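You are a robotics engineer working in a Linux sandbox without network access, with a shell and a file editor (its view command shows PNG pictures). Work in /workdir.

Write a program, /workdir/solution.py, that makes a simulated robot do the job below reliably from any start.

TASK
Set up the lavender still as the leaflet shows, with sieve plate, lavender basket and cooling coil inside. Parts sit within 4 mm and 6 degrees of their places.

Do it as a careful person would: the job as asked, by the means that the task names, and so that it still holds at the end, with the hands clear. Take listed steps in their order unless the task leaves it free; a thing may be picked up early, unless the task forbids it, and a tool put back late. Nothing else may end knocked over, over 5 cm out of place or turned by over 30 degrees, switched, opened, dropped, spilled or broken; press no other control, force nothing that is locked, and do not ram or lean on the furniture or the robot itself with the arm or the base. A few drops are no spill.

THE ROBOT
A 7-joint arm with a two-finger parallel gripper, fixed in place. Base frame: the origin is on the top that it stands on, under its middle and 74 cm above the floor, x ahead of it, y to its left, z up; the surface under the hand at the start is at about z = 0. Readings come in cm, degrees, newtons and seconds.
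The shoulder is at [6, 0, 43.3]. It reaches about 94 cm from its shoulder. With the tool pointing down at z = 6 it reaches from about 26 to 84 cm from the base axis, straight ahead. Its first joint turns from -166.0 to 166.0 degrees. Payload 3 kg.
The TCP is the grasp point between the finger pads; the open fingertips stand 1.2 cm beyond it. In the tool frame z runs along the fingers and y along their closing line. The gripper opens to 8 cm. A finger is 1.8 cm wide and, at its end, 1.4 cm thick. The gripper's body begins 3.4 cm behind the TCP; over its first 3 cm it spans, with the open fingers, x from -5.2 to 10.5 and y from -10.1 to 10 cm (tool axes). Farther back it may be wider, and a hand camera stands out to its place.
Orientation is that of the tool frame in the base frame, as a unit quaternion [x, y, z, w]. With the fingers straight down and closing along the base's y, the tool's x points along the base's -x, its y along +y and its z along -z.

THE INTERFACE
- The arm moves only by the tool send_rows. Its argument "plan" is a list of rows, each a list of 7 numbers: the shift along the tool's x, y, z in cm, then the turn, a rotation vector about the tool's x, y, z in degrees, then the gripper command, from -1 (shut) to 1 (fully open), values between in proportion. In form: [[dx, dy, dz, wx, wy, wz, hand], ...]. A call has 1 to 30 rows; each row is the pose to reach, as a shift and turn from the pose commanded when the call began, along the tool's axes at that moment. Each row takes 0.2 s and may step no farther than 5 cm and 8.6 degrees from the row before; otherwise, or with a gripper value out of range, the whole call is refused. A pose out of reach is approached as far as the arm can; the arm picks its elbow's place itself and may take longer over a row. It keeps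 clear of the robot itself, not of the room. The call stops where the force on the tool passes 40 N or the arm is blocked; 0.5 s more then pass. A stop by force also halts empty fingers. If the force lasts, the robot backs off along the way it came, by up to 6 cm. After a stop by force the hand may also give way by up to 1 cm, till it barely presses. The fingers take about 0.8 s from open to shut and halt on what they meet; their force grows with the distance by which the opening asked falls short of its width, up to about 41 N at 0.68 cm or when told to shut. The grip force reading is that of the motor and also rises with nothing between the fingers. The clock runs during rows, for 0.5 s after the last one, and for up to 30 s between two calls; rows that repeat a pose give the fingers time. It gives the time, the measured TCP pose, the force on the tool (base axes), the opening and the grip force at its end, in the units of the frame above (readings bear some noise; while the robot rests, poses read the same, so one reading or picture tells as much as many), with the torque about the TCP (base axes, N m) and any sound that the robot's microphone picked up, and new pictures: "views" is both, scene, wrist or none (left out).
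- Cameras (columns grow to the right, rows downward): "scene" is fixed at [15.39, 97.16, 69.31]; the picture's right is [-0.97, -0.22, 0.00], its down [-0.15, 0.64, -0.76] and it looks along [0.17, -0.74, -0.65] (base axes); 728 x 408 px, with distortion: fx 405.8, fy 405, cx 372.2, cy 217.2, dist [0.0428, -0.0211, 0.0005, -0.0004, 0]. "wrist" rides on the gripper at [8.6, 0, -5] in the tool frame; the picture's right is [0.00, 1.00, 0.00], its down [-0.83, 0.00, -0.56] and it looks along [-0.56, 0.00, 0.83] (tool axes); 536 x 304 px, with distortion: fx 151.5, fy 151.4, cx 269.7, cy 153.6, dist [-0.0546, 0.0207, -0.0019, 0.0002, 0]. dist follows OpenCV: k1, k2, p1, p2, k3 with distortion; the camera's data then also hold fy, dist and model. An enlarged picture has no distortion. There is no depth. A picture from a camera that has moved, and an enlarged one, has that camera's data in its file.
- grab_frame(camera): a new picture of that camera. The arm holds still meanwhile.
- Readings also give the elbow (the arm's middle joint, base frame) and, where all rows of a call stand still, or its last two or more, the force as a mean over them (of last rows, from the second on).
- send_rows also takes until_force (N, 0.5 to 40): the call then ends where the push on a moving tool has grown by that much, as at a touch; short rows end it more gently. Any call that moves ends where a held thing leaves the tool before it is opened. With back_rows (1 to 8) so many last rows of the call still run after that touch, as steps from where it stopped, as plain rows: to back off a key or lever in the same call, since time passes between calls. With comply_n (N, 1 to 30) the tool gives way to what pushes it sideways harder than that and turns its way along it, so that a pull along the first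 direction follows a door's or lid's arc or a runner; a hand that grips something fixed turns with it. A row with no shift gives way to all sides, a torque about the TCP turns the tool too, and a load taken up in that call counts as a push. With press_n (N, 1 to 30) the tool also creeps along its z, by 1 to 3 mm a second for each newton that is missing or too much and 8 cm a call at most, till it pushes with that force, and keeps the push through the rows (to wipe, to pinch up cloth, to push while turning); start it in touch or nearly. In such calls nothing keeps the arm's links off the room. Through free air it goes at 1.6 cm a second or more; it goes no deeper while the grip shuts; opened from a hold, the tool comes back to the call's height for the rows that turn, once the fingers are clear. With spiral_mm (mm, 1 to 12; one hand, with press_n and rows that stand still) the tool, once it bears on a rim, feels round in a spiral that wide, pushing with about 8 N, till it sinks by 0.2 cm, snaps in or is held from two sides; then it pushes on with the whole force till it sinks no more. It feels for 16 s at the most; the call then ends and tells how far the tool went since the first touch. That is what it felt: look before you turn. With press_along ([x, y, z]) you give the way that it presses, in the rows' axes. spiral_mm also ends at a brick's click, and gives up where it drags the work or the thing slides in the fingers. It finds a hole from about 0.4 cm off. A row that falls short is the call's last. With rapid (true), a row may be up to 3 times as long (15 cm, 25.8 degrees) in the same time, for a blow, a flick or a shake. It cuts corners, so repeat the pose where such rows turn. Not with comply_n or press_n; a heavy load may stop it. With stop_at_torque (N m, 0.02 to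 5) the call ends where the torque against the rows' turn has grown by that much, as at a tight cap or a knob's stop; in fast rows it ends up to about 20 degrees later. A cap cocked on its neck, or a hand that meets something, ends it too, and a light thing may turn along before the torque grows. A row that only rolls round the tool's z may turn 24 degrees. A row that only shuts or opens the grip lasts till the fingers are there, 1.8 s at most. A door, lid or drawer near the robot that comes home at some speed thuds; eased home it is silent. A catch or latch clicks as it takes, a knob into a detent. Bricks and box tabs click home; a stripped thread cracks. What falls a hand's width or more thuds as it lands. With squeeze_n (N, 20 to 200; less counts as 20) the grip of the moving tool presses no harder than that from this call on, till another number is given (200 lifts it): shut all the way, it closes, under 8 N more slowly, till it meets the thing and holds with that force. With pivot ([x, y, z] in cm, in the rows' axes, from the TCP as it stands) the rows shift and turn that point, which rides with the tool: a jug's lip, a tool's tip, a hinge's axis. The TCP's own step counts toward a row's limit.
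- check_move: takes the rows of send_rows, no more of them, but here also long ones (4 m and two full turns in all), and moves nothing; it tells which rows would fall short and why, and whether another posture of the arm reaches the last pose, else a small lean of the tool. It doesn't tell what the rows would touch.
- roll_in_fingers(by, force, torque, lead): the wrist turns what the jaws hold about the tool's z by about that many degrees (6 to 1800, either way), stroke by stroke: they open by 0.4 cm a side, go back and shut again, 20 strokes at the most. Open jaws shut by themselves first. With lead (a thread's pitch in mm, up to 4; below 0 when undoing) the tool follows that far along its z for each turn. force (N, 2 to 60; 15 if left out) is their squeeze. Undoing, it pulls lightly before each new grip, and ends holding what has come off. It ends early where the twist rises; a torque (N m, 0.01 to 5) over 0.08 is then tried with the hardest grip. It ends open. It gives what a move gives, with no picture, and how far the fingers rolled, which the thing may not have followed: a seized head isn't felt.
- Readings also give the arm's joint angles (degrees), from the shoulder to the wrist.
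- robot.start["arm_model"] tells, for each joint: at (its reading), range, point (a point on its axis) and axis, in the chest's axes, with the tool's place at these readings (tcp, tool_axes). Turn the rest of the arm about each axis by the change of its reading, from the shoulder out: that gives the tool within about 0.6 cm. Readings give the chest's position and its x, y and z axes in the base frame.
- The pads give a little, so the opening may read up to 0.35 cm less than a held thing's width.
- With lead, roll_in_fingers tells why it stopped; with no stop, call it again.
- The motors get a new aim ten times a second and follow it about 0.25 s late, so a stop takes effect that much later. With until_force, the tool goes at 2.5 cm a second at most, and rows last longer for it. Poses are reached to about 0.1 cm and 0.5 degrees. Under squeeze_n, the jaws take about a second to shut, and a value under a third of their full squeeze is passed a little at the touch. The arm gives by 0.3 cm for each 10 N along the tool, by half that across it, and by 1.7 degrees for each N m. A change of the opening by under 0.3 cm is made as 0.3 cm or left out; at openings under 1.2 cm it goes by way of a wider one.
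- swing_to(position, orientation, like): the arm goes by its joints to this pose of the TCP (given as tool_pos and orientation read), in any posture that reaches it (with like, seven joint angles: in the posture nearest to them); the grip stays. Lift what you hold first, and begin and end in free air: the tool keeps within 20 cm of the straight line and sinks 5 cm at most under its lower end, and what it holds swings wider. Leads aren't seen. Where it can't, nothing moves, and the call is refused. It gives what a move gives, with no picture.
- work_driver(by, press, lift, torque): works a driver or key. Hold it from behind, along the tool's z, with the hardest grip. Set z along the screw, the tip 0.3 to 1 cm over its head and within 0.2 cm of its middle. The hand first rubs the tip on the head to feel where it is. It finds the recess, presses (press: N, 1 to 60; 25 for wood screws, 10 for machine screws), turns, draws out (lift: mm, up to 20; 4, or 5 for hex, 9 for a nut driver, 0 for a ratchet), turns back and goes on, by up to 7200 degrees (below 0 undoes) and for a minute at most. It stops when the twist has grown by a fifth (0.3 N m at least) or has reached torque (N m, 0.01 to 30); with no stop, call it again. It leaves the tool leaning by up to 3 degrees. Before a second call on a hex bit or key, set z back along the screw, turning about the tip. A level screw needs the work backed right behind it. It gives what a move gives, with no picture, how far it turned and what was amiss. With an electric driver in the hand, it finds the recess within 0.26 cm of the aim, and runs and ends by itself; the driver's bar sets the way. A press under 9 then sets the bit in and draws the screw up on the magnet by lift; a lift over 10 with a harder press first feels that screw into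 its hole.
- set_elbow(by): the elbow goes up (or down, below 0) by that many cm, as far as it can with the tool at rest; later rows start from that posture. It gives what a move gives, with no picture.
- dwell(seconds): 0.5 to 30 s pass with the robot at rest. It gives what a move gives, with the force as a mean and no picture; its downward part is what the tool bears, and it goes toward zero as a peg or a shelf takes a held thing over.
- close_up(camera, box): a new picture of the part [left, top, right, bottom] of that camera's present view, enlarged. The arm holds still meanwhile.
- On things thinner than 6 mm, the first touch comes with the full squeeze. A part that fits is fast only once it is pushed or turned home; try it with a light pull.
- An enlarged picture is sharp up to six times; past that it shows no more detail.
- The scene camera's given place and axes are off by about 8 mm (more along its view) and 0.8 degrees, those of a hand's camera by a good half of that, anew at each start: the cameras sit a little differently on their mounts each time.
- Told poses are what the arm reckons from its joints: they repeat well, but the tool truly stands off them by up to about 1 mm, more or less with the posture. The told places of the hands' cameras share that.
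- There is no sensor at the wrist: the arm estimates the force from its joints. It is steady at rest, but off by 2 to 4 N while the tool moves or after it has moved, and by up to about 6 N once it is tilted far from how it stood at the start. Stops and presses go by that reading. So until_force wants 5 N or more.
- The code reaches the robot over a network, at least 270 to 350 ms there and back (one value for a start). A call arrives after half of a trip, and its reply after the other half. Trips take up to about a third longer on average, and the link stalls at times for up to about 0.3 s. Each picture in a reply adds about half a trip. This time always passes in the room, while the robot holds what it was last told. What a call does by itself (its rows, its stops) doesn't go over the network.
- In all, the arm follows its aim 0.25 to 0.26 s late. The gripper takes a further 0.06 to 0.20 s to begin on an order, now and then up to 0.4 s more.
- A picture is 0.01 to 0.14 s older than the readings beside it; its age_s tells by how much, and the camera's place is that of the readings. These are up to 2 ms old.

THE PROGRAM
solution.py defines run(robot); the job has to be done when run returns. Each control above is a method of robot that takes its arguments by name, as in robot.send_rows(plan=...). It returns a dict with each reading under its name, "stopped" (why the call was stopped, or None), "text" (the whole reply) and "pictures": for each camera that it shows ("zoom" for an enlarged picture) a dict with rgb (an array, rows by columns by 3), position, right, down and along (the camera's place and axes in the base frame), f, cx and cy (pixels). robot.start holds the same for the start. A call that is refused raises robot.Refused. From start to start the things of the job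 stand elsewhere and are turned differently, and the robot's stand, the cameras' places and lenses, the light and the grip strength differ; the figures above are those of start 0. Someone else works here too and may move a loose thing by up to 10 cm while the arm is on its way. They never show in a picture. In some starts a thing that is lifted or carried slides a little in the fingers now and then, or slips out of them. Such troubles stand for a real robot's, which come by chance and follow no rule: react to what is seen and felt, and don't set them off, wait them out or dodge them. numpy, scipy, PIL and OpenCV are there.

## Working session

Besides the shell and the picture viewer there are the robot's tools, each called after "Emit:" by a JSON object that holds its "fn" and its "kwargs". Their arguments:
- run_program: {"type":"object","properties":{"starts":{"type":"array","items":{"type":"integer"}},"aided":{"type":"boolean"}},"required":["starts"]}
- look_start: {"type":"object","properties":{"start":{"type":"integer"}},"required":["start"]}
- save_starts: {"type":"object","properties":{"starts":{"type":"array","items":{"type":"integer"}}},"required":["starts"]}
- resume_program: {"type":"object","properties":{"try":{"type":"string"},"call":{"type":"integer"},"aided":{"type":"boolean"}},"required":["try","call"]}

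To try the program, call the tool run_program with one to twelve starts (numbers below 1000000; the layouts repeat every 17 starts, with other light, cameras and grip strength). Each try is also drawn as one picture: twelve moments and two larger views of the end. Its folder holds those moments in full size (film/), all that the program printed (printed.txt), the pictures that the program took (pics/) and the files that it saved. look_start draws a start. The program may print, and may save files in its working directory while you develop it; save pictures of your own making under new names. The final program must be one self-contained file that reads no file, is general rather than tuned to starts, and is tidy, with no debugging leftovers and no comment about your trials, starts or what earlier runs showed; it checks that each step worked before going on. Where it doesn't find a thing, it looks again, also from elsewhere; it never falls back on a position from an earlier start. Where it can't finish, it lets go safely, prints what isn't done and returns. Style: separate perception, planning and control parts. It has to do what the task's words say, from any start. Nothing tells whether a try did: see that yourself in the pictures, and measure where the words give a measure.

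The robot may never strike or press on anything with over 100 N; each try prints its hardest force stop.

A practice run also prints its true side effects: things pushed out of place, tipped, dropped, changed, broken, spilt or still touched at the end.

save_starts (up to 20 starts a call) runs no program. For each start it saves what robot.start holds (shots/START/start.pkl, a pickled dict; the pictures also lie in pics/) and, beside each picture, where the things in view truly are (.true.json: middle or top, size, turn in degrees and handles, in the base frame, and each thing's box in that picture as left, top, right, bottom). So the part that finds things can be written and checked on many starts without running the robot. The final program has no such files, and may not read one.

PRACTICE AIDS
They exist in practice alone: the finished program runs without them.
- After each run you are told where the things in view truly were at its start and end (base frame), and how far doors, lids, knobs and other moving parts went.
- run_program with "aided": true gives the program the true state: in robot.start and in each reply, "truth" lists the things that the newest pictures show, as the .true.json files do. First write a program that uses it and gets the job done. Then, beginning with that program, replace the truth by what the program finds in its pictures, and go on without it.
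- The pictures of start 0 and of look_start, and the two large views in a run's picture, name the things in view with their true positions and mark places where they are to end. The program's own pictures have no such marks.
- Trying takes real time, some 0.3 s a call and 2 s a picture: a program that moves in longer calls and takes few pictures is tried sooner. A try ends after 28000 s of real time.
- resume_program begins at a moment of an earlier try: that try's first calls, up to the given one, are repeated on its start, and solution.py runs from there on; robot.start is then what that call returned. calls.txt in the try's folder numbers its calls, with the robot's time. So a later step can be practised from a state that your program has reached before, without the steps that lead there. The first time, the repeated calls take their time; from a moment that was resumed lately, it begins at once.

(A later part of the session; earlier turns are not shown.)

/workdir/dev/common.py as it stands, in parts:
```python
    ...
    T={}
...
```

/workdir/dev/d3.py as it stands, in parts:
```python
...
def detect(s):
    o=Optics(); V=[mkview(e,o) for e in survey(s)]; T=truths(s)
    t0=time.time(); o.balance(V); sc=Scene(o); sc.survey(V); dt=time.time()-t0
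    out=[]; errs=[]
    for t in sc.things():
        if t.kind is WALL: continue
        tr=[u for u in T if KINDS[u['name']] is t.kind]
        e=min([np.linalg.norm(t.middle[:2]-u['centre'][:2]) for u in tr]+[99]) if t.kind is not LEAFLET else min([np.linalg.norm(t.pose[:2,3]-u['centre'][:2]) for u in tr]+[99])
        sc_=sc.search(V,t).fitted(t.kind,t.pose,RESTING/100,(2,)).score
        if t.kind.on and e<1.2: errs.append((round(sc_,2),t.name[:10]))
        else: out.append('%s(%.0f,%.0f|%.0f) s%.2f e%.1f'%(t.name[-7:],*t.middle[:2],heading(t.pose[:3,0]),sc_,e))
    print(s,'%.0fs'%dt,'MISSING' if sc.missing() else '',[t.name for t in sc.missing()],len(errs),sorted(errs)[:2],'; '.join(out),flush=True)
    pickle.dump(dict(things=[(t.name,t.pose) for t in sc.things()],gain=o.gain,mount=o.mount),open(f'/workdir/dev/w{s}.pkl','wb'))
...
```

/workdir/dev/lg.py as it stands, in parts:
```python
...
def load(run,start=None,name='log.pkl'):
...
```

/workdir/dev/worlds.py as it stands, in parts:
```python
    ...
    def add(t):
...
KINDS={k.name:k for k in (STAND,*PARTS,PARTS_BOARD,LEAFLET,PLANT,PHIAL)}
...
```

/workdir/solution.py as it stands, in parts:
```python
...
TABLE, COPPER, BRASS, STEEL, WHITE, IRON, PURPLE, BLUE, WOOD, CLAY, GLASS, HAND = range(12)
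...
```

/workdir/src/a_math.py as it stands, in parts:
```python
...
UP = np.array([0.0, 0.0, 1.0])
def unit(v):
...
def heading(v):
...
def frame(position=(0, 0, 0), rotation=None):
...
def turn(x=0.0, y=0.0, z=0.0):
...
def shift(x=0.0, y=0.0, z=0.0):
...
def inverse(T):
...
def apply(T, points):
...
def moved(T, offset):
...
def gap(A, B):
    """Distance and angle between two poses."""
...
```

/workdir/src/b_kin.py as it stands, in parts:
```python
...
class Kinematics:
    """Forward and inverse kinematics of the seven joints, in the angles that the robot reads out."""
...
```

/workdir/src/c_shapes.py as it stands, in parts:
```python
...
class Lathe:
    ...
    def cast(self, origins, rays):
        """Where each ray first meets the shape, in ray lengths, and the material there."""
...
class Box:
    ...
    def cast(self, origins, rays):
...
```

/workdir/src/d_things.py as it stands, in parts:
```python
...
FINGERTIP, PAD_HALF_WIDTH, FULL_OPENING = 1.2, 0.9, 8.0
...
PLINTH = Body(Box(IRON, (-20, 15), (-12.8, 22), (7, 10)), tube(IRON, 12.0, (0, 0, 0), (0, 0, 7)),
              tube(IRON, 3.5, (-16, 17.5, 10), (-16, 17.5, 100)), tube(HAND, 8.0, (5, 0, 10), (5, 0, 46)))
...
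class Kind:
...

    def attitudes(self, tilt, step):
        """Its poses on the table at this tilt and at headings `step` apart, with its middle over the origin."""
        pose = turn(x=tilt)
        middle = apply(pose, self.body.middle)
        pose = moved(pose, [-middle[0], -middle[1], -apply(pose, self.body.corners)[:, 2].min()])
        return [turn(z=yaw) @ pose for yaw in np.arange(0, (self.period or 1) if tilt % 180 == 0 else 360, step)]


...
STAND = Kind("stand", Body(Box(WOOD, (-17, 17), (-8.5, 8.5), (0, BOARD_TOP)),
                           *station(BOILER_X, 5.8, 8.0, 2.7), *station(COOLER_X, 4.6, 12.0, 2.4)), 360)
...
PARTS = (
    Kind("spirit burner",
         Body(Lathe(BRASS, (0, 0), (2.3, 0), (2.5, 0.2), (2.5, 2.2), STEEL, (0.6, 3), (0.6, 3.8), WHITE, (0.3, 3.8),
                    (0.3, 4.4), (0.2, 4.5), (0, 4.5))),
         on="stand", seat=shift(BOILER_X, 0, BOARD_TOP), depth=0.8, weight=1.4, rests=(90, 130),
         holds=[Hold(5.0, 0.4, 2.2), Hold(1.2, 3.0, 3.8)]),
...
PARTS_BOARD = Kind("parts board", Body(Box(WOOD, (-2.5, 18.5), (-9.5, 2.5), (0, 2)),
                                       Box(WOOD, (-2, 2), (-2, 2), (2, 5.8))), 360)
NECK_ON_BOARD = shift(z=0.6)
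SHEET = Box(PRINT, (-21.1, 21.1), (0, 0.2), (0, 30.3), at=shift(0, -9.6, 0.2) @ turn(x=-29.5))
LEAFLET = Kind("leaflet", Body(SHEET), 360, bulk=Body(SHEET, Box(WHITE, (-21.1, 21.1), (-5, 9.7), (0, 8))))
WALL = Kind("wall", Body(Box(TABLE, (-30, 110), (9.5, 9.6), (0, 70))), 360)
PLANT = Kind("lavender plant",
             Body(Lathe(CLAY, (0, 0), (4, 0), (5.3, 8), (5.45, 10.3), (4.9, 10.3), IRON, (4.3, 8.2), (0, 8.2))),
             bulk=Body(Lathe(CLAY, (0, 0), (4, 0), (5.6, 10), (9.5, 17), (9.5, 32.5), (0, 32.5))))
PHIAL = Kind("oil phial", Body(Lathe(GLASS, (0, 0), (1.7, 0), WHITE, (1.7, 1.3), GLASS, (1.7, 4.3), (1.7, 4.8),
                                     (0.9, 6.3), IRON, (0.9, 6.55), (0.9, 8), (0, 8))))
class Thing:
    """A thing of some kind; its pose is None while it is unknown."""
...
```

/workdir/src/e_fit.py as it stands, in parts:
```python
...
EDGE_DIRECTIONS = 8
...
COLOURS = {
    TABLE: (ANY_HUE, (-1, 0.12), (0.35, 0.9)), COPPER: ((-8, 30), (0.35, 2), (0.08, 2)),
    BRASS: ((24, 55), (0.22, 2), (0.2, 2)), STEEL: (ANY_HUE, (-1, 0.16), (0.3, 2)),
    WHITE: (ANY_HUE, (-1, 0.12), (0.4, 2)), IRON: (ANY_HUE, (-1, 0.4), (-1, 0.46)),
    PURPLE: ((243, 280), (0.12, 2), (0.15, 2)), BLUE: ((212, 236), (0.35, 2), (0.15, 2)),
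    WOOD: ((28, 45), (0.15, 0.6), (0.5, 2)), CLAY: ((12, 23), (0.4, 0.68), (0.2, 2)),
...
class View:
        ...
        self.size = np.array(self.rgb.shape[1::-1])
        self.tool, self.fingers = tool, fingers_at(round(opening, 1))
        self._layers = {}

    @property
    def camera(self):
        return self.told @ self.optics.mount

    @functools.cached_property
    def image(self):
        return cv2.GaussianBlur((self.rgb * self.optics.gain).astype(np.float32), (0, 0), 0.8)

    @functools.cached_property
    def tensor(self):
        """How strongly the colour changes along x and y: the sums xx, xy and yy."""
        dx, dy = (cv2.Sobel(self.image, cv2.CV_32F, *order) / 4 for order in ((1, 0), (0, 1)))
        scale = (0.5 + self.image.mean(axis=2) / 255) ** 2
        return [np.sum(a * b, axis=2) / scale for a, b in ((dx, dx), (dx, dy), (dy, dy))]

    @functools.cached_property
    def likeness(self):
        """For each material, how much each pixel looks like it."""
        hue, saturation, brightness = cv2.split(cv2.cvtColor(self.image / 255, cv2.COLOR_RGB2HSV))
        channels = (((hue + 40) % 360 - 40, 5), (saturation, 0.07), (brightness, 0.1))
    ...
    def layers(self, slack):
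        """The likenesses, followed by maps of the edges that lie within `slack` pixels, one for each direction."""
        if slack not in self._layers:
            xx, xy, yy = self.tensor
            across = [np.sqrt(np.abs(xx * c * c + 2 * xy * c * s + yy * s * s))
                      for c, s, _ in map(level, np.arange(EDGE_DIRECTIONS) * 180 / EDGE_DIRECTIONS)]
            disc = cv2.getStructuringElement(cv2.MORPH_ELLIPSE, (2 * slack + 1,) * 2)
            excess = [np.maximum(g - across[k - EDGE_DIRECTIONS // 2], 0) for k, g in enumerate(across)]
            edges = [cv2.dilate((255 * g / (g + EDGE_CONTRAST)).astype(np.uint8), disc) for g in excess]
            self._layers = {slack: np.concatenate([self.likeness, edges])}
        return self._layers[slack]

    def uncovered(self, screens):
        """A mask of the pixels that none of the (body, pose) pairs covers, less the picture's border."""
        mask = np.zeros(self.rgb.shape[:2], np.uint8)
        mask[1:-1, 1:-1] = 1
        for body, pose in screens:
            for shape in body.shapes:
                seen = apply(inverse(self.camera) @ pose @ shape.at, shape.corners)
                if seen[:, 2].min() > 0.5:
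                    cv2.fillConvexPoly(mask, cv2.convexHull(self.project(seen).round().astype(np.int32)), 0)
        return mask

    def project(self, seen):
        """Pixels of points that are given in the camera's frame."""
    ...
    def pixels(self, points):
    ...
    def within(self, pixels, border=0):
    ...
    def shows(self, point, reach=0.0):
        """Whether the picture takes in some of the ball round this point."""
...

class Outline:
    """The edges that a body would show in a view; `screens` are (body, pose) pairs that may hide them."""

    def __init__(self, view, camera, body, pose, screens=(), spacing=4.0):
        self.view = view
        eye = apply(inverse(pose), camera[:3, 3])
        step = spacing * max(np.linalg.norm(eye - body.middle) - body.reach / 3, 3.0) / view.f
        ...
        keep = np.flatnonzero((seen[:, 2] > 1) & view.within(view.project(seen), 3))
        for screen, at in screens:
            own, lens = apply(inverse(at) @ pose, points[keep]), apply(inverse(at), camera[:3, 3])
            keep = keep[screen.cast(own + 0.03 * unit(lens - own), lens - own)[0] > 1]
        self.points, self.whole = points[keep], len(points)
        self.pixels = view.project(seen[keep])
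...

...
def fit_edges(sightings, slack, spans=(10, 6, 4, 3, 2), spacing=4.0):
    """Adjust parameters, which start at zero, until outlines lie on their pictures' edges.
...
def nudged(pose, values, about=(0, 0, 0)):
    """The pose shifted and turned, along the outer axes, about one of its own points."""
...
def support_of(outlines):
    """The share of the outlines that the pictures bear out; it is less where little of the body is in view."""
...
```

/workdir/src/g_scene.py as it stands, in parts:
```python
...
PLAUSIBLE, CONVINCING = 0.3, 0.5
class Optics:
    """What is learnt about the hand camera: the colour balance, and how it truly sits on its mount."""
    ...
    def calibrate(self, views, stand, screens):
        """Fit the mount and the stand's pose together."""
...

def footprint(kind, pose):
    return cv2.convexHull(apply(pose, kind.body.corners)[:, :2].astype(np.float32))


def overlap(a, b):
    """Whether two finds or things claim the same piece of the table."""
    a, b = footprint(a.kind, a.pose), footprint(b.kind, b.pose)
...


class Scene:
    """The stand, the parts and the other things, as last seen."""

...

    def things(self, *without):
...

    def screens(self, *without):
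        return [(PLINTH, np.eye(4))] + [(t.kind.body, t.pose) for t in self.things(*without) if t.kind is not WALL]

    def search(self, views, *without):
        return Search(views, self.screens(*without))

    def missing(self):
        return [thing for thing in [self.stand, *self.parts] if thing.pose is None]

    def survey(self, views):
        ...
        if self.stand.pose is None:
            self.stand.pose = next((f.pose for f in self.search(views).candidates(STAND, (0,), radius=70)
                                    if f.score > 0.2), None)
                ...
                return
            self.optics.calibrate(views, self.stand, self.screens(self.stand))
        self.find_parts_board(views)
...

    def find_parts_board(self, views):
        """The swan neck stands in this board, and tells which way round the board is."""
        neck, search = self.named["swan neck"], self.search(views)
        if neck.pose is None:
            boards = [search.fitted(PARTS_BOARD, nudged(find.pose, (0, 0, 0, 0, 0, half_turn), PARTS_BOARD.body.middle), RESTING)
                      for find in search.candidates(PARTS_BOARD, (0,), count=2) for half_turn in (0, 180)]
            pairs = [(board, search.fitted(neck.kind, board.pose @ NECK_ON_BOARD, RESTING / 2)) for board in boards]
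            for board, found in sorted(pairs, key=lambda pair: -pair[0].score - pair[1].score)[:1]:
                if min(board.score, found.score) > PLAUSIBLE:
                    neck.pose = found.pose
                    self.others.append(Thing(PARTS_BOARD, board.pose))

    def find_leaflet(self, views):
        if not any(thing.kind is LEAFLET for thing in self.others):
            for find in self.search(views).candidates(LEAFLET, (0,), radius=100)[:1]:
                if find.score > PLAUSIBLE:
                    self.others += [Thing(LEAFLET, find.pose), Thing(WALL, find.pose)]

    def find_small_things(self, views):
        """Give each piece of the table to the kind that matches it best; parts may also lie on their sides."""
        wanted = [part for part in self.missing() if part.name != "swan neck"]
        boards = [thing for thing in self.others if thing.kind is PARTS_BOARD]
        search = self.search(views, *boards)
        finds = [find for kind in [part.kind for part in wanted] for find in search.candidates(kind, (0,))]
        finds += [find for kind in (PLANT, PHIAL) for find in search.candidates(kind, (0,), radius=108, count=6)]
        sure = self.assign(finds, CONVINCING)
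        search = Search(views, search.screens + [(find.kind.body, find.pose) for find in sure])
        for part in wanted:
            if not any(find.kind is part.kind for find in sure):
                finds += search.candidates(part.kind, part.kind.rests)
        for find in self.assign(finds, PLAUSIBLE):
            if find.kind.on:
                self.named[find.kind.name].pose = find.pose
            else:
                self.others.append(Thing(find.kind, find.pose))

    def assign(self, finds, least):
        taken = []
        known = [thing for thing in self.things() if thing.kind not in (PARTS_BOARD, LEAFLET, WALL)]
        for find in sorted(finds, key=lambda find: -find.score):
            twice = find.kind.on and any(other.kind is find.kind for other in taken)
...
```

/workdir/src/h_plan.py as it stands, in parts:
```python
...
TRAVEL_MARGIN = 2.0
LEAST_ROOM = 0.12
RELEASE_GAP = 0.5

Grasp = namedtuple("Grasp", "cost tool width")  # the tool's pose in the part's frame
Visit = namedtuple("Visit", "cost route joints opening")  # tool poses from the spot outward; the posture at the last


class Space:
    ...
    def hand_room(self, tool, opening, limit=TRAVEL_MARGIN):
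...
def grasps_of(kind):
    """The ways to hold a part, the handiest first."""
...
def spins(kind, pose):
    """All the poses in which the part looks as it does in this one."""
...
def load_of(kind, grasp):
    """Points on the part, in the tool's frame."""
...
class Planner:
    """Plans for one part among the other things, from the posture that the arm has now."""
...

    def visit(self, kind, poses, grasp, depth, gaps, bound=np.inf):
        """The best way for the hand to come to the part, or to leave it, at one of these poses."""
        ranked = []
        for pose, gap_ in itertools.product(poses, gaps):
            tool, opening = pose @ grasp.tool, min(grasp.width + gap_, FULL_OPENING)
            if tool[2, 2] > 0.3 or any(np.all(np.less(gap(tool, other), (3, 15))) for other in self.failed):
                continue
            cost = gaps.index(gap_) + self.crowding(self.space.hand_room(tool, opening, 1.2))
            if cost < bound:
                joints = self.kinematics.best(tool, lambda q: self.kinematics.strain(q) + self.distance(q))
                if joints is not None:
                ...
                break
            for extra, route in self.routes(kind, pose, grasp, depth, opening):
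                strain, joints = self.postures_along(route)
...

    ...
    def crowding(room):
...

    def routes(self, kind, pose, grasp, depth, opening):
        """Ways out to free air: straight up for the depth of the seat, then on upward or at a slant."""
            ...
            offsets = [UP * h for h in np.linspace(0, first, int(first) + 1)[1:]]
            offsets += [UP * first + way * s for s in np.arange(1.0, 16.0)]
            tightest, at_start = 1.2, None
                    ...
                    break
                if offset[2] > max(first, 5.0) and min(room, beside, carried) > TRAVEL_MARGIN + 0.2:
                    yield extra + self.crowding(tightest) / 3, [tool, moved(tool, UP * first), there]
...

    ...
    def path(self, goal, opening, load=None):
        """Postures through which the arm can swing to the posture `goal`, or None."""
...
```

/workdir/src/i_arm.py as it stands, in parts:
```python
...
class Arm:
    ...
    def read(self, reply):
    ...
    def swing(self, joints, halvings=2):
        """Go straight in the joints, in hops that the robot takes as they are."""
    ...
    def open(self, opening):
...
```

View /workdir/v/b.png

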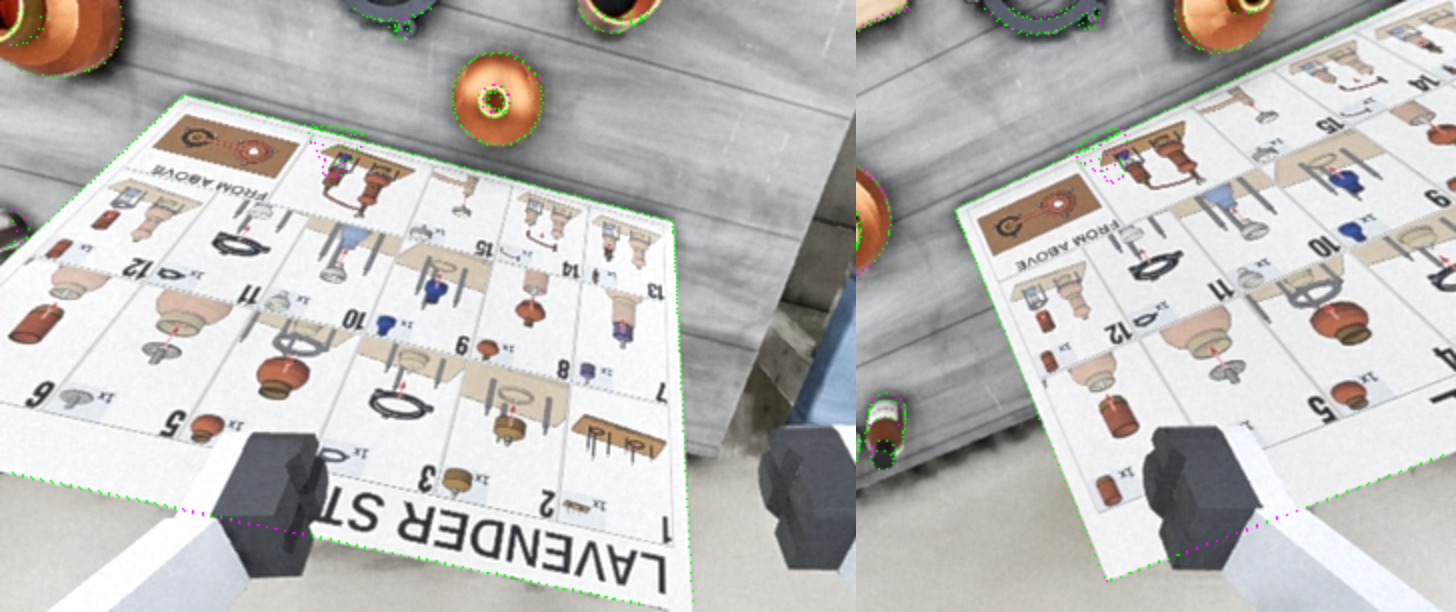

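```bash
cd /workdir && cat > src/f_find.py <<'E'
# ======================================================================
# Perception: finding things in pictures
# ======================================================================

Find = namedtuple("Find", "score kind pose")

# How far a pose may be off, along and about x, y and z.
RESTING = np.array([0.5, 0.5, 0.03, 0.1, 0.1, 6.0])
LOOSE = np.array([0.5, 0.5, 0.4, 6.0, 6.0, 6.0])


def patches(body, eye, count=11):
    """Points on a body as seen from `eye` and their materials; then points on rays that just miss it."""
    axes = swing(UP, body.middle - eye)
    seen = (body.corners - eye) @ axes
    flat = seen[:, :2] / np.maximum(seen[:, 2:], 0.5)
    spread = np.linspace(-0.5, 0.5, count)
    grid = np.stack(np.meshgrid(spread, spread), axis=-1).reshape(-1, 2)
    grid = (flat.min(axis=0) + flat.max(axis=0)) / 2 + 1.35 * np.ptp(flat, axis=0) * grid
    rays = np.column_stack([grid, np.ones(len(grid))]) @ axes.T
    reach, materials = body.cast(eye, rays)
    hit = np.isfinite(reach)
    beside = cv2.dilate(hit.reshape(count, count).astype(np.uint8), np.ones((3, 3))).ravel().astype(bool) & ~hit
    around = eye + rays[beside] * np.linalg.norm(body.middle - eye)
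    return eye + rays[hit] * reach[hit, None], materials[hit], around


def screens_before(view, point, reach, screens):
    """The fingers, and those of the (body, pose) pairs that may hide some of the ball round a point."""
    lens = view.camera[:3, 3]
    found = [(view.fingers, view.tool)]
    for body, pose in screens:
        middle = apply(pose, body.middle)
        share = np.clip((middle - lens) @ (point - lens) / np.sum((point - lens) ** 2), 0, 1)
        if np.linalg.norm(lens + share * (point - lens) - middle) < body.reach + share * reach:
            found.append((body, pose))
    return found


def overlap(a, b):
    """Whether two finds or things claim the same piece of the table."""
    a, b = (cv2.convexHull(apply(x.pose, x.kind.body.corners)[:, :2].astype(np.float32)) for x in (a, b))
    return cv2.intersectConvexConvex(a, b)[0] > 0.25 * min(cv2.contourArea(a), cv2.contourArea(b))


class Search:
    """Looks for things in a set of views, among the things that are known."""

    def __init__(self, views, known):
        self.views, self.known = views, known
        self.screens = [(PLINTH, np.eye(4))] + [(t.kind.body, t.pose) for t in known if t.kind is not WALL]

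    @functools.cached_property
    def masks(self):
        return {view: view.uncovered([(view.fingers, view.tool), *self.screens]) for view in self.views}

    def best_views(self, point, reach, count):
        """The views that show the most of the ball round a point."""
        probes = point + reach * np.array([(0, 0, 0), *map(level, range(0, 360, 60))])
        ranked = []
        for view in self.views:
            if view.shows(point, reach):
                column, row = np.clip(view.pixels(probes), 0, view.size - 1).astype(int).T
                scale = view.f / np.linalg.norm(view.camera[:3, 3] - point)
                ranked.append((np.mean(self.masks[view][row, column]) * scale ** 0.5, view))
        return [view for share, view in sorted(ranked, key=lambda entry: -entry[0])[:count] if share > 0]

    def promise(self, kind, spot, half):
        """How much of the kind's colours and of clear edges shows round a spot, up to 1."""
        shares = []
        for view in self.best_views(spot, half, 2):
            (x, y), scale = view.pixels(spot).astype(int), view.f / np.linalg.norm(view.camera[:3, 3] - spot)
            span, size = int(scale * (half + kind.body.reach / 3)), scale * np.sort(np.ptp(kind.body.bounds, axis=0))
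            window = np.s_[max(y - span, 0):max(y + span, 0), max(x - span, 0):max(x + span, 0)]
            mask = self.masks[view][window]
            coloured = np.sum(np.max([view.likeness[m][window] for m in kind.colours], axis=0) * mask > 128)
            edged = np.sum((view.tensor[0][window] + view.tensor[2][window]) * mask > 25 ** 2)
            shares.append(min(coloured / (0.25 * size[1] * size[2]), edged / (8 * size[2]), 1))
        return np.mean(shares) if shares else 0.0

    def scores(self, kind, pose, views, offsets, step):
        """How well the kind matches at the pose when shifted by each of the offsets, which are `step` apart."""
        sums, counts = np.zeros((3, len(offsets))), np.zeros((3, len(offsets)))
        for view in views:
            relative, mask = inverse(view.camera) @ pose, self.masks[view]
            eye = inverse(relative)[:3, 3]
            points, tangents = kind.body.edges(eye, kind.body.reach / 5)
            along = view.project(apply(relative, points + 0.01 * tangents)) - view.project(apply(relative, points))
            direction = np.arctan2(along[:, 0], -along[:, 1]) / np.pi * EDGE_DIRECTIONS
            surface, materials, around = patches(kind.body, eye)
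            groups = ((points, len(COLOURS) + direction.round().astype(int) % EDGE_DIRECTIONS),
                      (surface, materials), (around, np.full(len(around), TABLE)))
            layers = view.layers(int(0.5 * step * view.f / view.camera[2, 3]))
            shifts = (offsets @ view.camera[:3, :3]).astype(np.float32)
            for k, (spots, layer) in enumerate(groups):
                x, y, z = apply(relative, spots).astype(np.float32).T[:, :, None] + shifts.T[:, None]
                z = view.f / np.maximum(z, 1)
                column = np.clip(x * z + np.float32(view.centre[0] + 0.5), 0, view.size[0] - 1).astype(np.int32)
                row = np.clip(y * z + np.float32(view.centre[1] + 0.5), 0, view.size[1] - 1).astype(np.int32)
                index = row * view.size[0] + column
                seen = mask.take(index)
                sums[k] += np.sum(layers.take(index + layer[:, None] * mask.size) * seen, axis=0) / max(len(spots), 1)
                counts[k] += np.sum(seen, axis=0) / max(len(spots), 1)
        edges, surface, around = sums / 255 / (counts + 0.15)
        return edges * surface * (0.5 + 0.5 * around)

    def best_near(self, kind, poses, half, view_count):
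        """The best match when the kind is slid up to `half` from these poses, which share their middle."""
        step = np.clip(kind.body.reach / 14, 0.3, 1.5)
        line = np.arange(-half, half + step, step)
        offsets = np.stack(np.meshgrid(line, line, [0.0]), axis=-1).reshape(-1, 3)
        views = self.best_views(apply(poses[0], kind.body.middle), max(half, kind.body.reach / 2), view_count)
        scores = np.array([self.scores(kind, pose, views, offsets, step) for pose in poses])
        which, where = np.unravel_index(scores.argmax(), scores.shape)
        return Find(scores.max(), kind, moved(poses[which], offsets[where]))

    def vacant(self, find):
        """Whether a thing can be there: parts may lie on the boards, and nothing is behind the wall."""
        for thing in self.known:
            if thing.kind is WALL:
                if apply(inverse(thing.pose) @ find.pose, find.kind.body.middle)[1] > WALL.body.middle[1] + 2:
                    return False
            elif not (find.kind.on and thing.kind in (STAND, PARTS_BOARD)) and overlap(find, thing):
                return False
        return True

    def candidates(self, kind, tilts, centre=(0, 0, 0), radius=88.0, count=3):
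        """The best matches within `radius` of a point, fitted to the edges and rated."""
        half = max(5.0, 0.6 * kind.body.reach)
        cells = math.ceil((radius - half) / 2 / half)
        line = np.arange(-cells, cells + 1) * 2 * half
        spots = [np.add(centre, (x, y, 0)) for x in line for y in line if math.hypot(x, y) < radius + half / 2]
        spots = [spot for spot in spots if self.promise(kind, spot + UP * min(kind.body.middle[2], 4), half) > 0.35]
        stride = 120 if kind.period == 120 else 30
        rough = [self.best_near(kind, [moved(pose, spot) for pose in kind.attitudes(tilt, stride)], half, 2)
                 for tilt in tilts for spot in spots]
        found, seen = [], []
        for find in sorted(rough, key=lambda find: -find.score):
            middle = apply(find.pose, kind.body.middle)
            if len(found) < count and all(np.linalg.norm(middle - other) > half / 2 for other in seen) and self.vacant(find):
                seen.append(middle)
                turns = np.arange(-stride / 2, stride / 2 + 1, 7.5) if kind.period or abs(find.pose[2, 2]) < 0.99 else [0]
                flips = (0, 180) if len(turns) > 1 and stride == 30 else (0,)
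                poses = [nudged(find.pose, (0, 0, 0, 0, 0, a + b), kind.body.middle) for a in turns for b in flips]
                pose = self.best_near(kind, poses, half / 2, 3).pose
                found.append(self.fitted(kind, pose, RESTING * max(1, kind.body.reach / 8)))
        return sorted(found, key=lambda find: -find.score)

    def fitted(self, kind, pose, slack, spans=(8, 5, 3, 2)):
        """The pose fitted to the edges, with a rating of how well edges and colours agree with it."""
        body, middle = kind.body, apply(pose, kind.body.middle)
        sights = [(view, screens_before(view, middle, body.reach, self.screens))
                  for view in self.views if view.shows(middle, body.reach / 2)]
        if not sights:
            return Find(0.0, kind, pose)

        def sightings(values):
            trial = nudged(pose, values, body.middle)
            return [(view, view.camera, body, trial, screens) for view, screens in sights]

        values, outlines = fit_edges(sightings, slack, spans)
        return Find(support_of(outlines) * colour_match(sightings(values)), kind, nudged(pose, values, body.middle))


def colour_match(sightings):
    """The share of the visible surface that has the colour of its material."""
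    total, count = 0.0, 5
    for view, camera, body, pose, screens in sightings:
        points, materials, _ = patches(body, apply(inverse(pose), camera[:3, 3]), 19)
        points = apply(pose, points)
        keep = unhidden(points, camera[:3, 3], screens) & view.within(view.pixels(points))
        column, row = view.pixels(points[keep]).round().astype(int).T
        total, count = total + np.sum(view.likeness[materials[keep], row, column] / 255), count + np.sum(keep)
    return total / count
E
python3 - <<'E'
p='/workdir/src/e_fit.py'; s=open(p).read()
s=s.replace('''        for screen, at in screens:
            own, lens = apply(inverse(at) @ pose, points[keep]), apply(inverse(at), camera[:3, 3])
            keep = keep[screen.cast(own + 0.03 * unit(lens - own), lens - own)[0] > 1]
''','''        keep = keep[unhidden(apply(pose, points[keep]), camera[:3, 3], screens)]
''')
s=s.replace('''class Outline:''','''def unhidden(points, lens, screens):
    """Which of the points none of the (body, pose) pairs hides from the lens."""
    clear = np.ones(len(points), bool)
    for body, pose in screens:
        own, eye = apply(inverse(pose), points[clear]), apply(inverse(pose), lens)
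        clear[clear] = body.cast(own + 0.03 * unit(eye - own), eye - own)[0] > 1
    return clear


class Outline:''')
s=s.replace('''"""A mask of the pixels that none of the (body, pose) pairs covers, less the picture's border."""''','''"""A mask of the pixels, within the border, that the (body, pose) pairs cover with boards at most."""''')
s=s.replace("if seen[:, 2].min() > 0.5:","if seen[:, 2].min() > 0.5 and WOOD not in shape.materials:")
s=s.replace("self._layers = {slack: np.concatenate([self.likeness, edges])}","self._layers[slack] = np.concatenate([self.likeness, edges])")
open(p,'w').write(s)
p='/workdir/src/d_things.py'; s=open(p).read()
s=s.replace('''    def attitudes(self, tilt, step):''','''    @functools.cached_property
    def colours(self):
        """The materials by which it stands out from the table."""
        shapes = self.body.shapes if self.on else self.body.shapes[:1]
        materials = {material for shape in shapes for material in shape.materials}
        return list(materials - {STEEL, WHITE, IRON} or materials)

    def attitudes(self, tilt, step):''')
s=s.replace("NECK_ON_BOARD = shift(z=0.6)\n","NECK_ON_BOARD = shift(z=0.6)\nBOARD_HOLES = [shift(x, -7.0, 0.3) for x in (1.0, 8.0, 15.0)]\n")
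open(p,'w').write(s)
p='/workdir/src/g_scene.py'; s=open(p).read()
a=s.index('def footprint('); b=s.index('class Scene:')
s=s[:a]+s[b:]
a=s.index('    def screens(self, *without):'); b=s.index('    def missing(self):')
s=s[:a]+'''    def search(self, views, *without):
        return Search(views, self.things(*without))

'''+s[b:]
s=s.replace("self.optics.calibrate(views, self.stand, self.screens(self.stand))","self.optics.calibrate(views, self.stand, self.search(views, self.stand).screens)")
s=s.replace("candidates(STAND, (0,), radius=70)","candidates(STAND, (0,), radius=70, count=2)")
a=s.index('    def find_parts_board(')
s=s[:a]+'''    def find_parts_board(self, views):
        """The swan neck stands in this board, and tells it from other boards."""
        neck, search = self.named["swan neck"], self.search(views)
        if neck.pose is None:
            pairs = [(board, search.fitted(neck.kind, board.pose @ NECK_ON_BOARD, RESTING / 2))
                     for find in search.candidates(PARTS_BOARD, (0,)) for half_turn in (0, 180)
                     for board in [search.fitted(PARTS_BOARD, nudged(find.pose, (0, 0, 0, 0, 0, half_turn),
                                                                     PARTS_BOARD.body.middle), RESTING)]]
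            for board, found in sorted(pairs, key=lambda pair: -pair[0].score - pair[1].score)[:1]:
                if min(board.score, found.score) > PLAUSIBLE:
                    neck.pose = found.pose
                    self.others.append(Thing(PARTS_BOARD, board.pose))

    def find_leaflet(self, views):
        if not any(thing.kind is LEAFLET for thing in self.others):
            for find in self.search(views).candidates(LEAFLET, (0,), radius=100, count=2)[:1]:
                if find.score > PLAUSIBLE:
                    self.others += [Thing(LEAFLET, find.pose), Thing(WALL, find.pose)]

    def find_small_things(self, views):
        """Give each piece of the table to the kind that matches it best; parts may also lie on their sides."""
        kinds = [part.kind for part in self.missing() if part.name != "swan neck"]
        search = self.search(views)
        holes = [thing.pose @ hole for thing in self.others if thing.kind is PARTS_BOARD for hole in BOARD_HOLES]
        finds = [find for kind in kinds for find in search.candidates(kind, (0,))]
        finds += [search.fitted(kind, pose, (0.2, 0.2, 0.4, 0.5, 0.5, 1)) for kind in kinds for pose in holes
                  if kind.body.shapes[0].start[:2, 0].max() < 0.8]
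        finds += [find for kind in (PLANT, PHIAL) for find in search.candidates(kind, (0,), radius=112, count=5)]
        sure = assigned(finds, CONVINCING)
        search = Search(views, self.things() + sure)
        for kind in kinds:
            if not any(find.kind is kind for find in sure):
                finds += search.candidates(kind, kind.rests)
        for find in assigned(finds, PLAUSIBLE):
            if find.kind.on:
                self.named[find.kind.name].pose = find.pose
            else:
                self.others.append(Thing(find.kind, find.pose))


def assigned(finds, least):
    """The best finds that leave each other room, one for each part."""
    taken = []
    for find in sorted(finds, key=lambda find: -find.score):
        if find.score > least and not any(find.kind.on and other.kind is find.kind or overlap(find, other) for other in taken):
            taken.append(find)
    return taken
'''
open(p,'w').write(s)
E
cd dev && export OMP_NUM_THREADS=1 && sed -i 's/errs.append((round(sc_,2),/errs.append((round(float(sc_),2),/; s/if t.kind.on and e<1.2/if t.kind.on and e<(1.9 if "ring" in t.name else 1.0)/' d3.py && (python3 d3.py 0 1 2 >/tmp/a 2>&1 & python3 -m cProfile -o /tmp/prof d3.py 10 15 >/tmp/b 2>&1; wait; cat /tmp/a /tmp/b); python3 -c "
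import pstats; pstats.Stats('/tmp/prof').sort_stats('cumtime').print_stats(28)" | tail -32 | cut -c1-130
```

```text
0 29s  [] 14 [(0.56, 'blue flask'), (0.59, 'spirit bur')] stand(28,8|-90) s0.79 e0.0; s board(39,-22|-90) s0.69 e99.0; leaflet(58,44|-90) s0.70 e0.3; l phial(67,8|0) s0.65 e0.1; l phial(68,3|0) s0.63 e5.5; l phial(65,-4|0) s0.59 e0.2; r plant(64,-26|0) s0.58 e0.4; r plant(63,-46|0) s0.52 e20.5
1 31s  [] 13 [(0.46, 'blue flask'), (0.56, 'tall coole')] stand(25,-31|-94) s0.76 e0.2; funnel(3,-22|0) s0.63 e58.9; s board(43,-65|-76) s0.73 e99.0; leaflet(59,3|-90) s0.81 e0.2; l phial(68,-38|0) s0.67 e0.2; l phial(66,-32|0) s0.60 e0.3; l phial(65,-44|0) s0.58 e0.3; r plant(63,-66|0) s0.33 e99.0
2 76s  [] 14 [(0.55, 'blue flask'), (0.56, 'short colu')] stand(26,24|-92) s0.74 e0.1; s board(39,-12|-90) s0.64 e0.3; leaflet(59,56|-93) s0.66 e0.3; l phial(65,6|0) s0.65 e0.3; l phial(68,12|0) s0.57 e0.2; l phial(67,18|0) s0.57 e0.3; r plant(63,-36|0) s0.45 e1.5; r plant(64,-16|-0) s0.43 e0.8
10 48s  [] 14 [(0.42, 'short colu'), (0.46, 'blue flask')] stand(35,8|-174) s0.74 e0.2; s board(45,-21|-97) s0.66 e99.0; leaflet(59,43|-90) s0.62 e0.3; l phial(67,8|0) s0.49 e0.3; l phial(65,-4|0) s0.48 e11.9; r plant(64,-26|-0) s0.46 e0.3; l phial(68,3|0) s0.46 e5.4; r plant(62,-46|-0) s0.40 e20.3
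15 38s  [] 14 [(0.61, 'short colu'), (0.63, 'tall coole')] stand(28,11|-90) s0.77 e0.2; s board(39,-22|-90) s0.78 e0.3; leaflet(59,48|-90) s0.68 e99.0; l phial(68,2|0) s0.61 e5.9; l phial(67,8|0) s0.57 e0.4; l phial(65,-4|0) s0.55 e12.3; r plant(64,-26|0) s0.52 e0.8; r plant(62,-46|-0) s0.48 e20.8

   ncalls  tottime  percall  cumtime  percall filename:lineno(function)
    391/1    0.031    0.000   88.875   88.875 {built-in method builtins.exec}
        1    0.012    0.012   88.875   88.875 d3.py:1(<module>)
        2    0.004    0.002   88.351   44.176 d3.py:2(detect)
        2    0.000    0.000   86.137   43.069 <string>:56(survey)
       40    0.086    0.002   81.058    2.026 <string>:127(candidates)
        2    0.002    0.001   66.588   33.294 <string>:87(find_small_things)
     2517    0.138    0.000   63.783    0.025 <string>:107(best_near)
     5745   18.819    0.003   61.561    0.011 <string>:81(scores)
    14903    0.970    0.000   34.395    0.002 <string>:158(edges)
    25848    4.891    0.000   21.477    0.001 <string>:34(edges)
      209    0.009    0.000   16.544    0.079 <string>:149(fitted)
      209    0.156    0.001   15.745    0.075 <string>:166(fit_edges)
    40431    2.386    0.000   15.459    0.000 <string>:170(cast)
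      917    0.023    0.000   14.526    0.016 <string>:174(outlines_at)
     3830    0.163    0.000   13.052    0.003 <string>:120(__init__)
    11928    0.945    0.000   10.816    0.001 <string>:12(patches)
   248512    1.258    0.000   10.352    0.000 <string>:58(_ring)
    47071    6.760    0.000    7.960    0.000 <string>:65(cast)
        2    0.001    0.000    7.568    3.784 <string>:68(find_parts_board)
   581958    3.562    0.000    6.690    0.000 <string>:60(spun)
     9648    0.417    0.000    6.228    0.001 <string>:68(promise)
    12165    0.490    0.000    6.018    0.000 <string>:57(best_views)
  1273329    4.679    0.000    4.679    0.000 {method 'reduce' of 'numpy.ufunc' objects}
   148512    0.308    0.000    3.937    0.000 <string>:102(shows)
   384113    1.368    0.000    3.902    0.000 <string>:8(unit)
     5333    1.148    0.000    3.783    0.001 <string>:119(edges)
```

```bash
cd /workdir/dev && export OMP_NUM_THREADS=1 && (nohup python3 d3.py 3 4 5 6 7 8 9 11 12 13 14 16 >/tmp/d3.out 2>&1 &) ; cd /workdir && python3 - <<'E'
p='/workdir/src/h_plan.py'; s=open(p).read()
s=s.replace('''Visit = namedtuple("Visit", "cost route joints opening")  # tool poses from the spot outward; the posture at the last
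''','''Visit = namedtuple("Visit", "cost route joints opening")  # tool poses from the spot outward; the posture at the last
Plan = namedtuple("Plan", "cost grasp pick place")
''')
s=s.replace('''RELEASE_GAP = 0.5
''','''PICK_GAPS, RELEASE_GAPS = (2.0, 1.0), (1.2, 0.6)  # how much wider than the part the fingers open
LOOKOUT_HEIGHT = 13.5  # the empty hand comes in above every loose part
''')
s=s.replace('''    def visit(self, kind, poses, grasp, depth, gaps, bound=np.inf):
        """The best way for the hand to come to the part, or to leave it, at one of these poses."""
''','''    def transfer(self, kind, pose, depth, goals):
        """The best grasp with which the part can be taken from `depth` deep in a seat and set at one of the goals."""
        best, bound = None, 25.0
        for grasp in grasps_of(kind):
            if grasp.cost + 0.5 >= bound:
                break
            pick = self.visit(kind, spins(kind, pose), grasp, depth, PICK_GAPS, bound - grasp.cost, LOOKOUT_HEIGHT)
            place = pick and self.placing(kind, goals, grasp, bound - grasp.cost - pick.cost)
            if place:
                best = Plan(grasp.cost + pick.cost + place.cost, grasp, pick, place)
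                bound = best.cost - 0.3
        return best

    def placing(self, kind, goals, grasp, bound=25.0):
        """The best way to set the held part at one of the goals: (pose, depth of the seat) pairs, the best first."""
        for goal, depth in goals:
            visit = self.visit(kind, spins(kind, goal), grasp, depth, RELEASE_GAPS, bound)
            if visit:
                return visit
        return None

    def visit(self, kind, poses, grasp, depth, gaps, bound, height=0.0):
        """The best way for the hand to come to the part, or to leave it, at one of these poses."""
''')
s=s.replace('''        for pose, gap_ in itertools.product(poses, gaps):
            tool, opening = pose @ grasp.tool, min(grasp.width + gap_, FULL_OPENING)
            if tool[2, 2] > 0.3 or any(np.all(np.less(gap(tool, other), (3, 15))) for other in self.failed):
                continue
            cost = gaps.index(gap_) + self.crowding(self.space.hand_room(tool, opening, 1.2))
            if cost < bound:
''','''        for pose in poses:
            tool = pose @ grasp.tool
            if tool[2, 2] > 0.3 or any(np.all(np.less(gap(tool, other), (1, 12))) for other in self.failed):
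                continue
            openings = [min(grasp.width + extra, FULL_OPENING) for extra in gaps]
            cost, opening = min((0.5 * k + self.crowding(self.space.hand_room(tool, opening, 1.2)), opening)
                                for k, opening in enumerate(openings))
            if cost < bound:
''')
s=s.replace("for extra, route in self.routes(kind, pose, grasp, depth, opening):","for extra, route in self.routes(kind, pose, grasp, depth, opening, height):")
s=s.replace("    def routes(self, kind, pose, grasp, depth, opening):","    def routes(self, kind, pose, grasp, depth, opening, height):")
s=s.replace("offsets += [UP * first + way * s for s in np.arange(1.0, 16.0)]","offsets += [UP * first + way * s for s in np.arange(1.0, 19.0)]")
s=s.replace("if offset[2] > max(first, 5.0) and min(room, beside, carried) > TRAVEL_MARGIN + 0.2:","if offset[2] > max(first, 5.0, height - tool[2, 3]) and min(room, beside, carried) > TRAVEL_MARGIN + 0.2:")
open(p,'w').write(s)
E
cat > dev/p1.py <<'E'
from worlds import *
KINDS['wall']=WALL
START=pickle.load(open('/workdir/shots/0/start.pkl','rb'))
def world(s):
    W=pickle.load(open(f'/workdir/dev/w{s}.pkl','rb')); sc=Scene(Optics())
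    for n,p in W['things']:
        if n in sc.named: sc.named[n].pose=p
        else: sc.others.append(Thing(KINDS[n],p))
    if s==1: sc.named['funnel'].pose=shift(18,-78.8)
    return sc
def goal_of(sc,part):
    g=sc.named[part.kind.on].pose@part.kind.seat
    if part.name=='swan neck': g=frame(g[:3,3])@turn(z=heading(sc.named['cooling coil'].pose[:3,3]-g[:3,3]))
    return g
def tilt_of(g): return math.degrees(math.atan2(-g.tool[2,0],-g.tool[2,2]))
if __name__=='__main__':
  K=Kinematics(START)
  for s in map(int,sys.argv[1:]):
    sc=world(s); q=np.array(START['joint angles'],float); out=[]; T0=time.time()
    for part in sc.parts:
        t0=time.time(); k=part.kind; g=goal_of(sc,part)
        depth=2.2 if k.name=='swan neck' or (k.name in('cooling coil','funnel') and any(t.kind is PARTS_BOARD and overlap(t,part) for t in sc.others)) else 0
        plan=Planner(K,sc.things(part),q).transfer(k,part.pose,depth,[(g,k.depth)]); t1=time.time()
        if plan is None: out.append(k.name+' NOPLAN'); part.pose=g; continue
        a=Planner(K,sc.things(),q).path(plan.pick.joints,plan.pick.opening)
        b=Planner(K,sc.things(part),plan.pick.joints).path(plan.place.joints,plan.grasp.width,load_of(k,plan.grasp))
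        q=plan.place.joints; part.pose=g
        out.append('%s c%.1f(%.1f %.1f) t%.0f p%s%s %.0f+%.0fs'%(k.name.split()[-1][:6],plan.cost,plan.pick.cost,plan.place.cost,tilt_of(plan.grasp),len(a) if a else 'NONE',len(b) if b else 'NONE',t1-t0,time.time()-t1))
    print(s,'%.0fs'%(time.time()-T0),' | '.join(out),flush=True)
E
cd dev && timeout 550 python3 p1.py 0
```

```text
0 203s spirit burner NOPLAN | ring c3.1(0.5 0.5) t-22 p11 4+0s | boiler c1.9(0.4 0.8) t-22 p11 22+0s | plate c5.6(0.4 3.4) t-30 p11 11+0s | column c1.9(0.5 0.7) t-22 p11 21+0s | basket c3.4(0.5 0.8) t-22 p11 17+0s | dome c1.5(0.6 0.1) t-22 p11 3+0s | flask c6.5(0.7 5.2) t8 p12 12+0s | funnel c5.7(1.3 3.1) t8 p23 14+1s | ring c5.0(1.0 1.1) t-40 p22 15+0s | cooler c1.9(0.4 0.2) t-40 p11 55+0s | cooling coil NOPLAN | neck c7.4(1.8 4.9) t-22 p22 11+0s | thermo c3.7(1.4 1.0) t15 p22 6+0s
```

```bash
cd /workdir/dev && export OMP_NUM_THREADS=1 && cat /tmp/d3.out | cut -c1-420; cat > t.py <<'E'
from p1 import *
K=Kinematics(START); sc=world(0); q=np.array(START['joint angles'],float)
print([ (k.name,len(grasps_of(k))) for k in PARTS])
part=sc.parts[0]; k=part.kind; P=Planner(K,sc.things(part),q); g=goal_of(sc,part)
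for gr in grasps_of(k)[:40]:
    t0=time.time()
    r=[max(P.space.hand_room(p@gr.tool,gr.width+1,1.2) for p in spins(k,x)) for x in (part.pose,g)]
    a=P.visit(k,spins(k,part.pose),gr,0,PICK_GAPS,25,LOOKOUT_HEIGHT); b=P.placing(k,[(g,k.depth)],gr)
    print('%.1f w%.1f t%.0f z%.2f'%(gr.cost,gr.width,tilt_of(gr),gr.tool[2,3]),np.round(r,2),a and round(a.cost,1),b and round(b.cost,1),'%.1fs'%(time.time()-t0))
E
python3 -m cProfile -o /tmp/prof t.py;  python3 -c "
import pstats; pstats.Stats('/tmp/prof').sort_stats('cumtime').print_stats(18)" | tail -20 | cut -c1-130
```

```text
3 30s  [] 14 [(0.5, 'short colu'), (0.53, 'tall coole')] stand(28,16|-74) s0.76 e0.1; s board(43,-17|-77) s0.82 e0.1; leaflet(59,46|-87) s0.71 e99.0; l phial(67,13|0) s0.62 e0.1; l phial(64,1|0) s0.60 e0.0; r plant(63,-21|-0) s0.50 e0.5; r plant(62,-41|0) s0.47 e20.6
4 26s  [] 14 [(0.56, 'blue flask'), (0.59, 'tall coole')] stand(41,-6|169) s0.78 e0.1; s board(39,-32|-90) s0.71 e0.2; leaflet(59,32|-89) s0.67 e0.2; l phial(68,-7|0) s0.57 e5.6; l phial(65,-14|0) s0.56 e0.3; l phial(67,-2|0) s0.57 e0.3; r plant(64,-36|0) s0.49 e0.5
5 27s  [] 14 [(0.52, 'short colu'), (0.59, 'blue flask')] stand(34,-8|-131) s0.76 e0.3; s board(19,-36|-134) s0.66 e0.3; leaflet(78,-3|-135) s0.63 e1.0; l phial(50,-41|0) s0.63 e6.6; l phial(57,-38|0) s0.60 e0.7; r plant(34,-56|0) s0.58 e0.1; l phial(60,-34|0) s0.55 e0.7; r plant(19,-70|-0) s0.45 e20.0
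6 30s  [] 14 [(0.54, 'short colu'), (0.55, 'blue flask')] stand(26,8|-88) s0.71 e0.1; s board(38,-27|-90) s0.74 e99.0; leaflet(57,46|-91) s0.48 e0.6; l phial(67,8|-0) s0.62 e0.1; l phial(68,2|0) s0.59 e5.7; l phial(64,-4|0) s0.57 e0.1; r plant(63,-26|0) s0.53 e0.7; r plant(62,-46|0) s0.46 e20.7
7 32s  [] 14 [(0.53, 'tall coole'), (0.56, 'blue flask')] stand(29,-15|-134) s0.80 e0.1; s board(15,-49|-121) s0.78 e0.1; leaflet(71,-12|-133) s0.67 e0.3; l phial(50,-46|0) s0.60 e5.3; l phial(43,-48|0) s0.57 e11.9; l phial(53,-41|0) s0.56 e0.2; r plant(12,-77|0) s0.49 e20.3; r plant(27,-63|0) s0.47 e0.3
8 31s  [] 14 [(0.52, 'short colu'), (0.53, 'blue flask')] stand(27,-11|-137) s0.76 e0.0; s board(14,-44|-123) s0.74 e0.2; leaflet(74,-9|-134) s0.69 e0.1; l phial(53,-41|0) s0.59 e0.1; l phial(49,-46|0) s0.57 e5.6; l phial(43,-48|0) s0.57 e12.3; r plant(26,-63|0) s0.43 e99.0
9 30s  [] 14 [(0.5, 'short colu'), (0.53, 'small ring')] stand(27,-12|-136) s0.79 e0.1; s board(12,-43|-135) s0.65 e0.0; leaflet(71,-11|-134) s0.57 e0.3; l phial(43,-49|0) s0.50 e7.0; l phial(53,-41|0) s0.49 e0.2; l phial(50,-46|0) s0.48 e0.2; r plant(27,-63|0) s0.45 e0.4
[('spirit burner', 147), ('large ring', 567), ('boiler', 63), ('sieve plate', 77), ('short column', 89), ('lavender basket', 269), ('onion dome', 109), ('blue flask', 161), ('funnel', 95), ('small ring', 430), ('tall cooler', 107), ('cooling coil', 97), ('swan neck', 117), ('thermometer', 104)]
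0.4 w5.0 t0 z1.78 [-1.76  0.01] None None 0.2s
0.6 w5.0 t0 z1.33 [-1.76  0.01] None None 0.2s
0.6 w5.0 t-8 z1.89 [-1.51 -0.3 ] None None 0.2s
0.6 w5.0 t8 z1.89 [-1.47  0.02] None None 0.2s
0.9 w5.0 t-15 z1.97 [-1.18 -0.5 ] None None 0.2s
0.9 w5.0 t15 z1.97 [-2.    0.02] None None 0.2s
0.9 w5.0 t-8 z1.44 [-1.34 -0.36] None None 0.2s
0.9 w5.0 t8 z1.44 [-1.41  0.02] None None 0.2s
0.9 w5.0 t0 z2.23 [-1.37  0.23] None 5.0 0.3s
1.1 w5.0 t-15 z1.52 [-1.49 -0.5 ] None None 0.2s
1.1 w5.0 t15 z1.52 [-1.93  0.02] None None 0.2s
1.1 w5.0 t-22 z2.03 [-0.63 -0.32] None None 0.2s
1.1 w5.0 t22 z2.03 [-1.68  0.02] None 7.0 0.4s
1.2 w5.0 t-8 z2.34 [-1.48 -0.09] None None 0.2s
1.2 w5.0 t8 z2.34 [-1.48  0.29] None 3.8 0.3s
1.3 w5.0 t-22 z1.58 [-1.07 -0.5 ] None None 0.2s
1.3 w5.0 t22 z1.58 [-1.63  0.02] None None 0.2s
1.3 w5.0 t-30 z2.07 [ 0.23 -0.21] 4.2 None 0.3s
1.3 w5.0 t30 z2.07 [-1.02 -0.21] None None 0.2s
1.4 w5.0 t-15 z2.42 [-1.02 -0.44] None None 0.2s
1.4 w5.0 t15 z2.42 [-1.65  0.37] None 3.6 0.4s
1.5 w1.2 t0 z4.38 [-1.21  1.09] None 2.7 0.7s
1.5 w5.0 t0 z2.68 [-1.28  0.65] None 3.6 0.3s
1.6 w5.0 t-30 z1.62 [-0.22 -0.5 ] None None 0.2s
1.6 w5.0 t30 z1.62 [-1.01 -0.5 ] None None 0.2s
1.6 w5.0 t-22 z2.48 [-0.19 -0.37] None None 0.2s
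1.6 w5.0 t22 z2.48 [-1.68  0.36] None 3.3 0.3s
1.7 w5.0 t-40 z2.08 [ 0.8  -0.81] 1.8 None 0.3s
1.7 w5.0 t40 z2.08 [ 0.   -0.72] None None 0.1s
1.7 w1.2 t-8 z4.49 [-0.46  0.71] None 2.5 1.0s
1.7 w1.2 t8 z4.49 [-1.28  1.2 ] None 2.0 0.6s
1.7 w5.0 t-8 z2.79 [-1.32  0.1 ] None None 0.2s
1.7 w5.0 t8 z2.79 [-1.23  0.7 ] None 2.3 0.3s
1.9 w5.0 t-30 z2.52 [ 0.68 -0.33] 2.4 None 0.2s
1.9 w5.0 t30 z2.52 [-1.09  0.02] None None 0.2s
1.9 w5.0 t-40 z1.63 [ 0.35 -0.76] 3.4 None 0.4s
1.9 w5.0 t40 z1.63 [ 0.   -0.76] None None 0.1s
2.0 w5.0 t-15 z2.87 [-0.72 -0.22] None None 0.2s
2.0 w5.0 t15 z2.87 [-1.46  0.75] None 2.1 0.6s
2.0 w1.2 t-15 z4.57 [0.16 0.7 ] None 1.8 0.3s
    392/1    0.030    0.000   14.424   14.424 {built-in method builtins.exec}
        1    0.003    0.003   14.424   14.424 t.py:1(<module>)
    19679    2.996    0.000    8.776    0.000 <string>:184(clearance)
       80    0.021    0.000    8.684    0.109 <string>:125(visit)
     9631    0.801    0.000    8.657    0.001 <string>:32(hand_room)
       40    0.001    0.000    5.698    0.142 <string>:117(placing)
136502/87932    0.032    0.000    5.218    0.000 {built-in method builtins.min}
     8640    0.010    0.000    5.197    0.001 <string>:133(<genexpr>)
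   591112    5.016    0.000    5.016    0.000 {method 'reduce' of 'numpy.ufunc' objects}
211875/170477    0.050    0.000    2.664    0.000 {built-in method builtins.max}
     2960    0.009    0.000    2.623    0.001 t.py:7(<genexpr>)
    95591    0.805    0.000    2.528    0.000 <string>:137(distance)
       14    0.035    0.003    2.461    0.176 <string>:62(grasps_of)
       98    0.078    0.001    1.813    0.019 <string>:180(postures_along)
   105856    0.049    0.000    1.406    0.000 {method 'max' of 'numpy.ndarray' objects}
      307    0.013    0.000    1.392    0.005 <string>:71(best)
```

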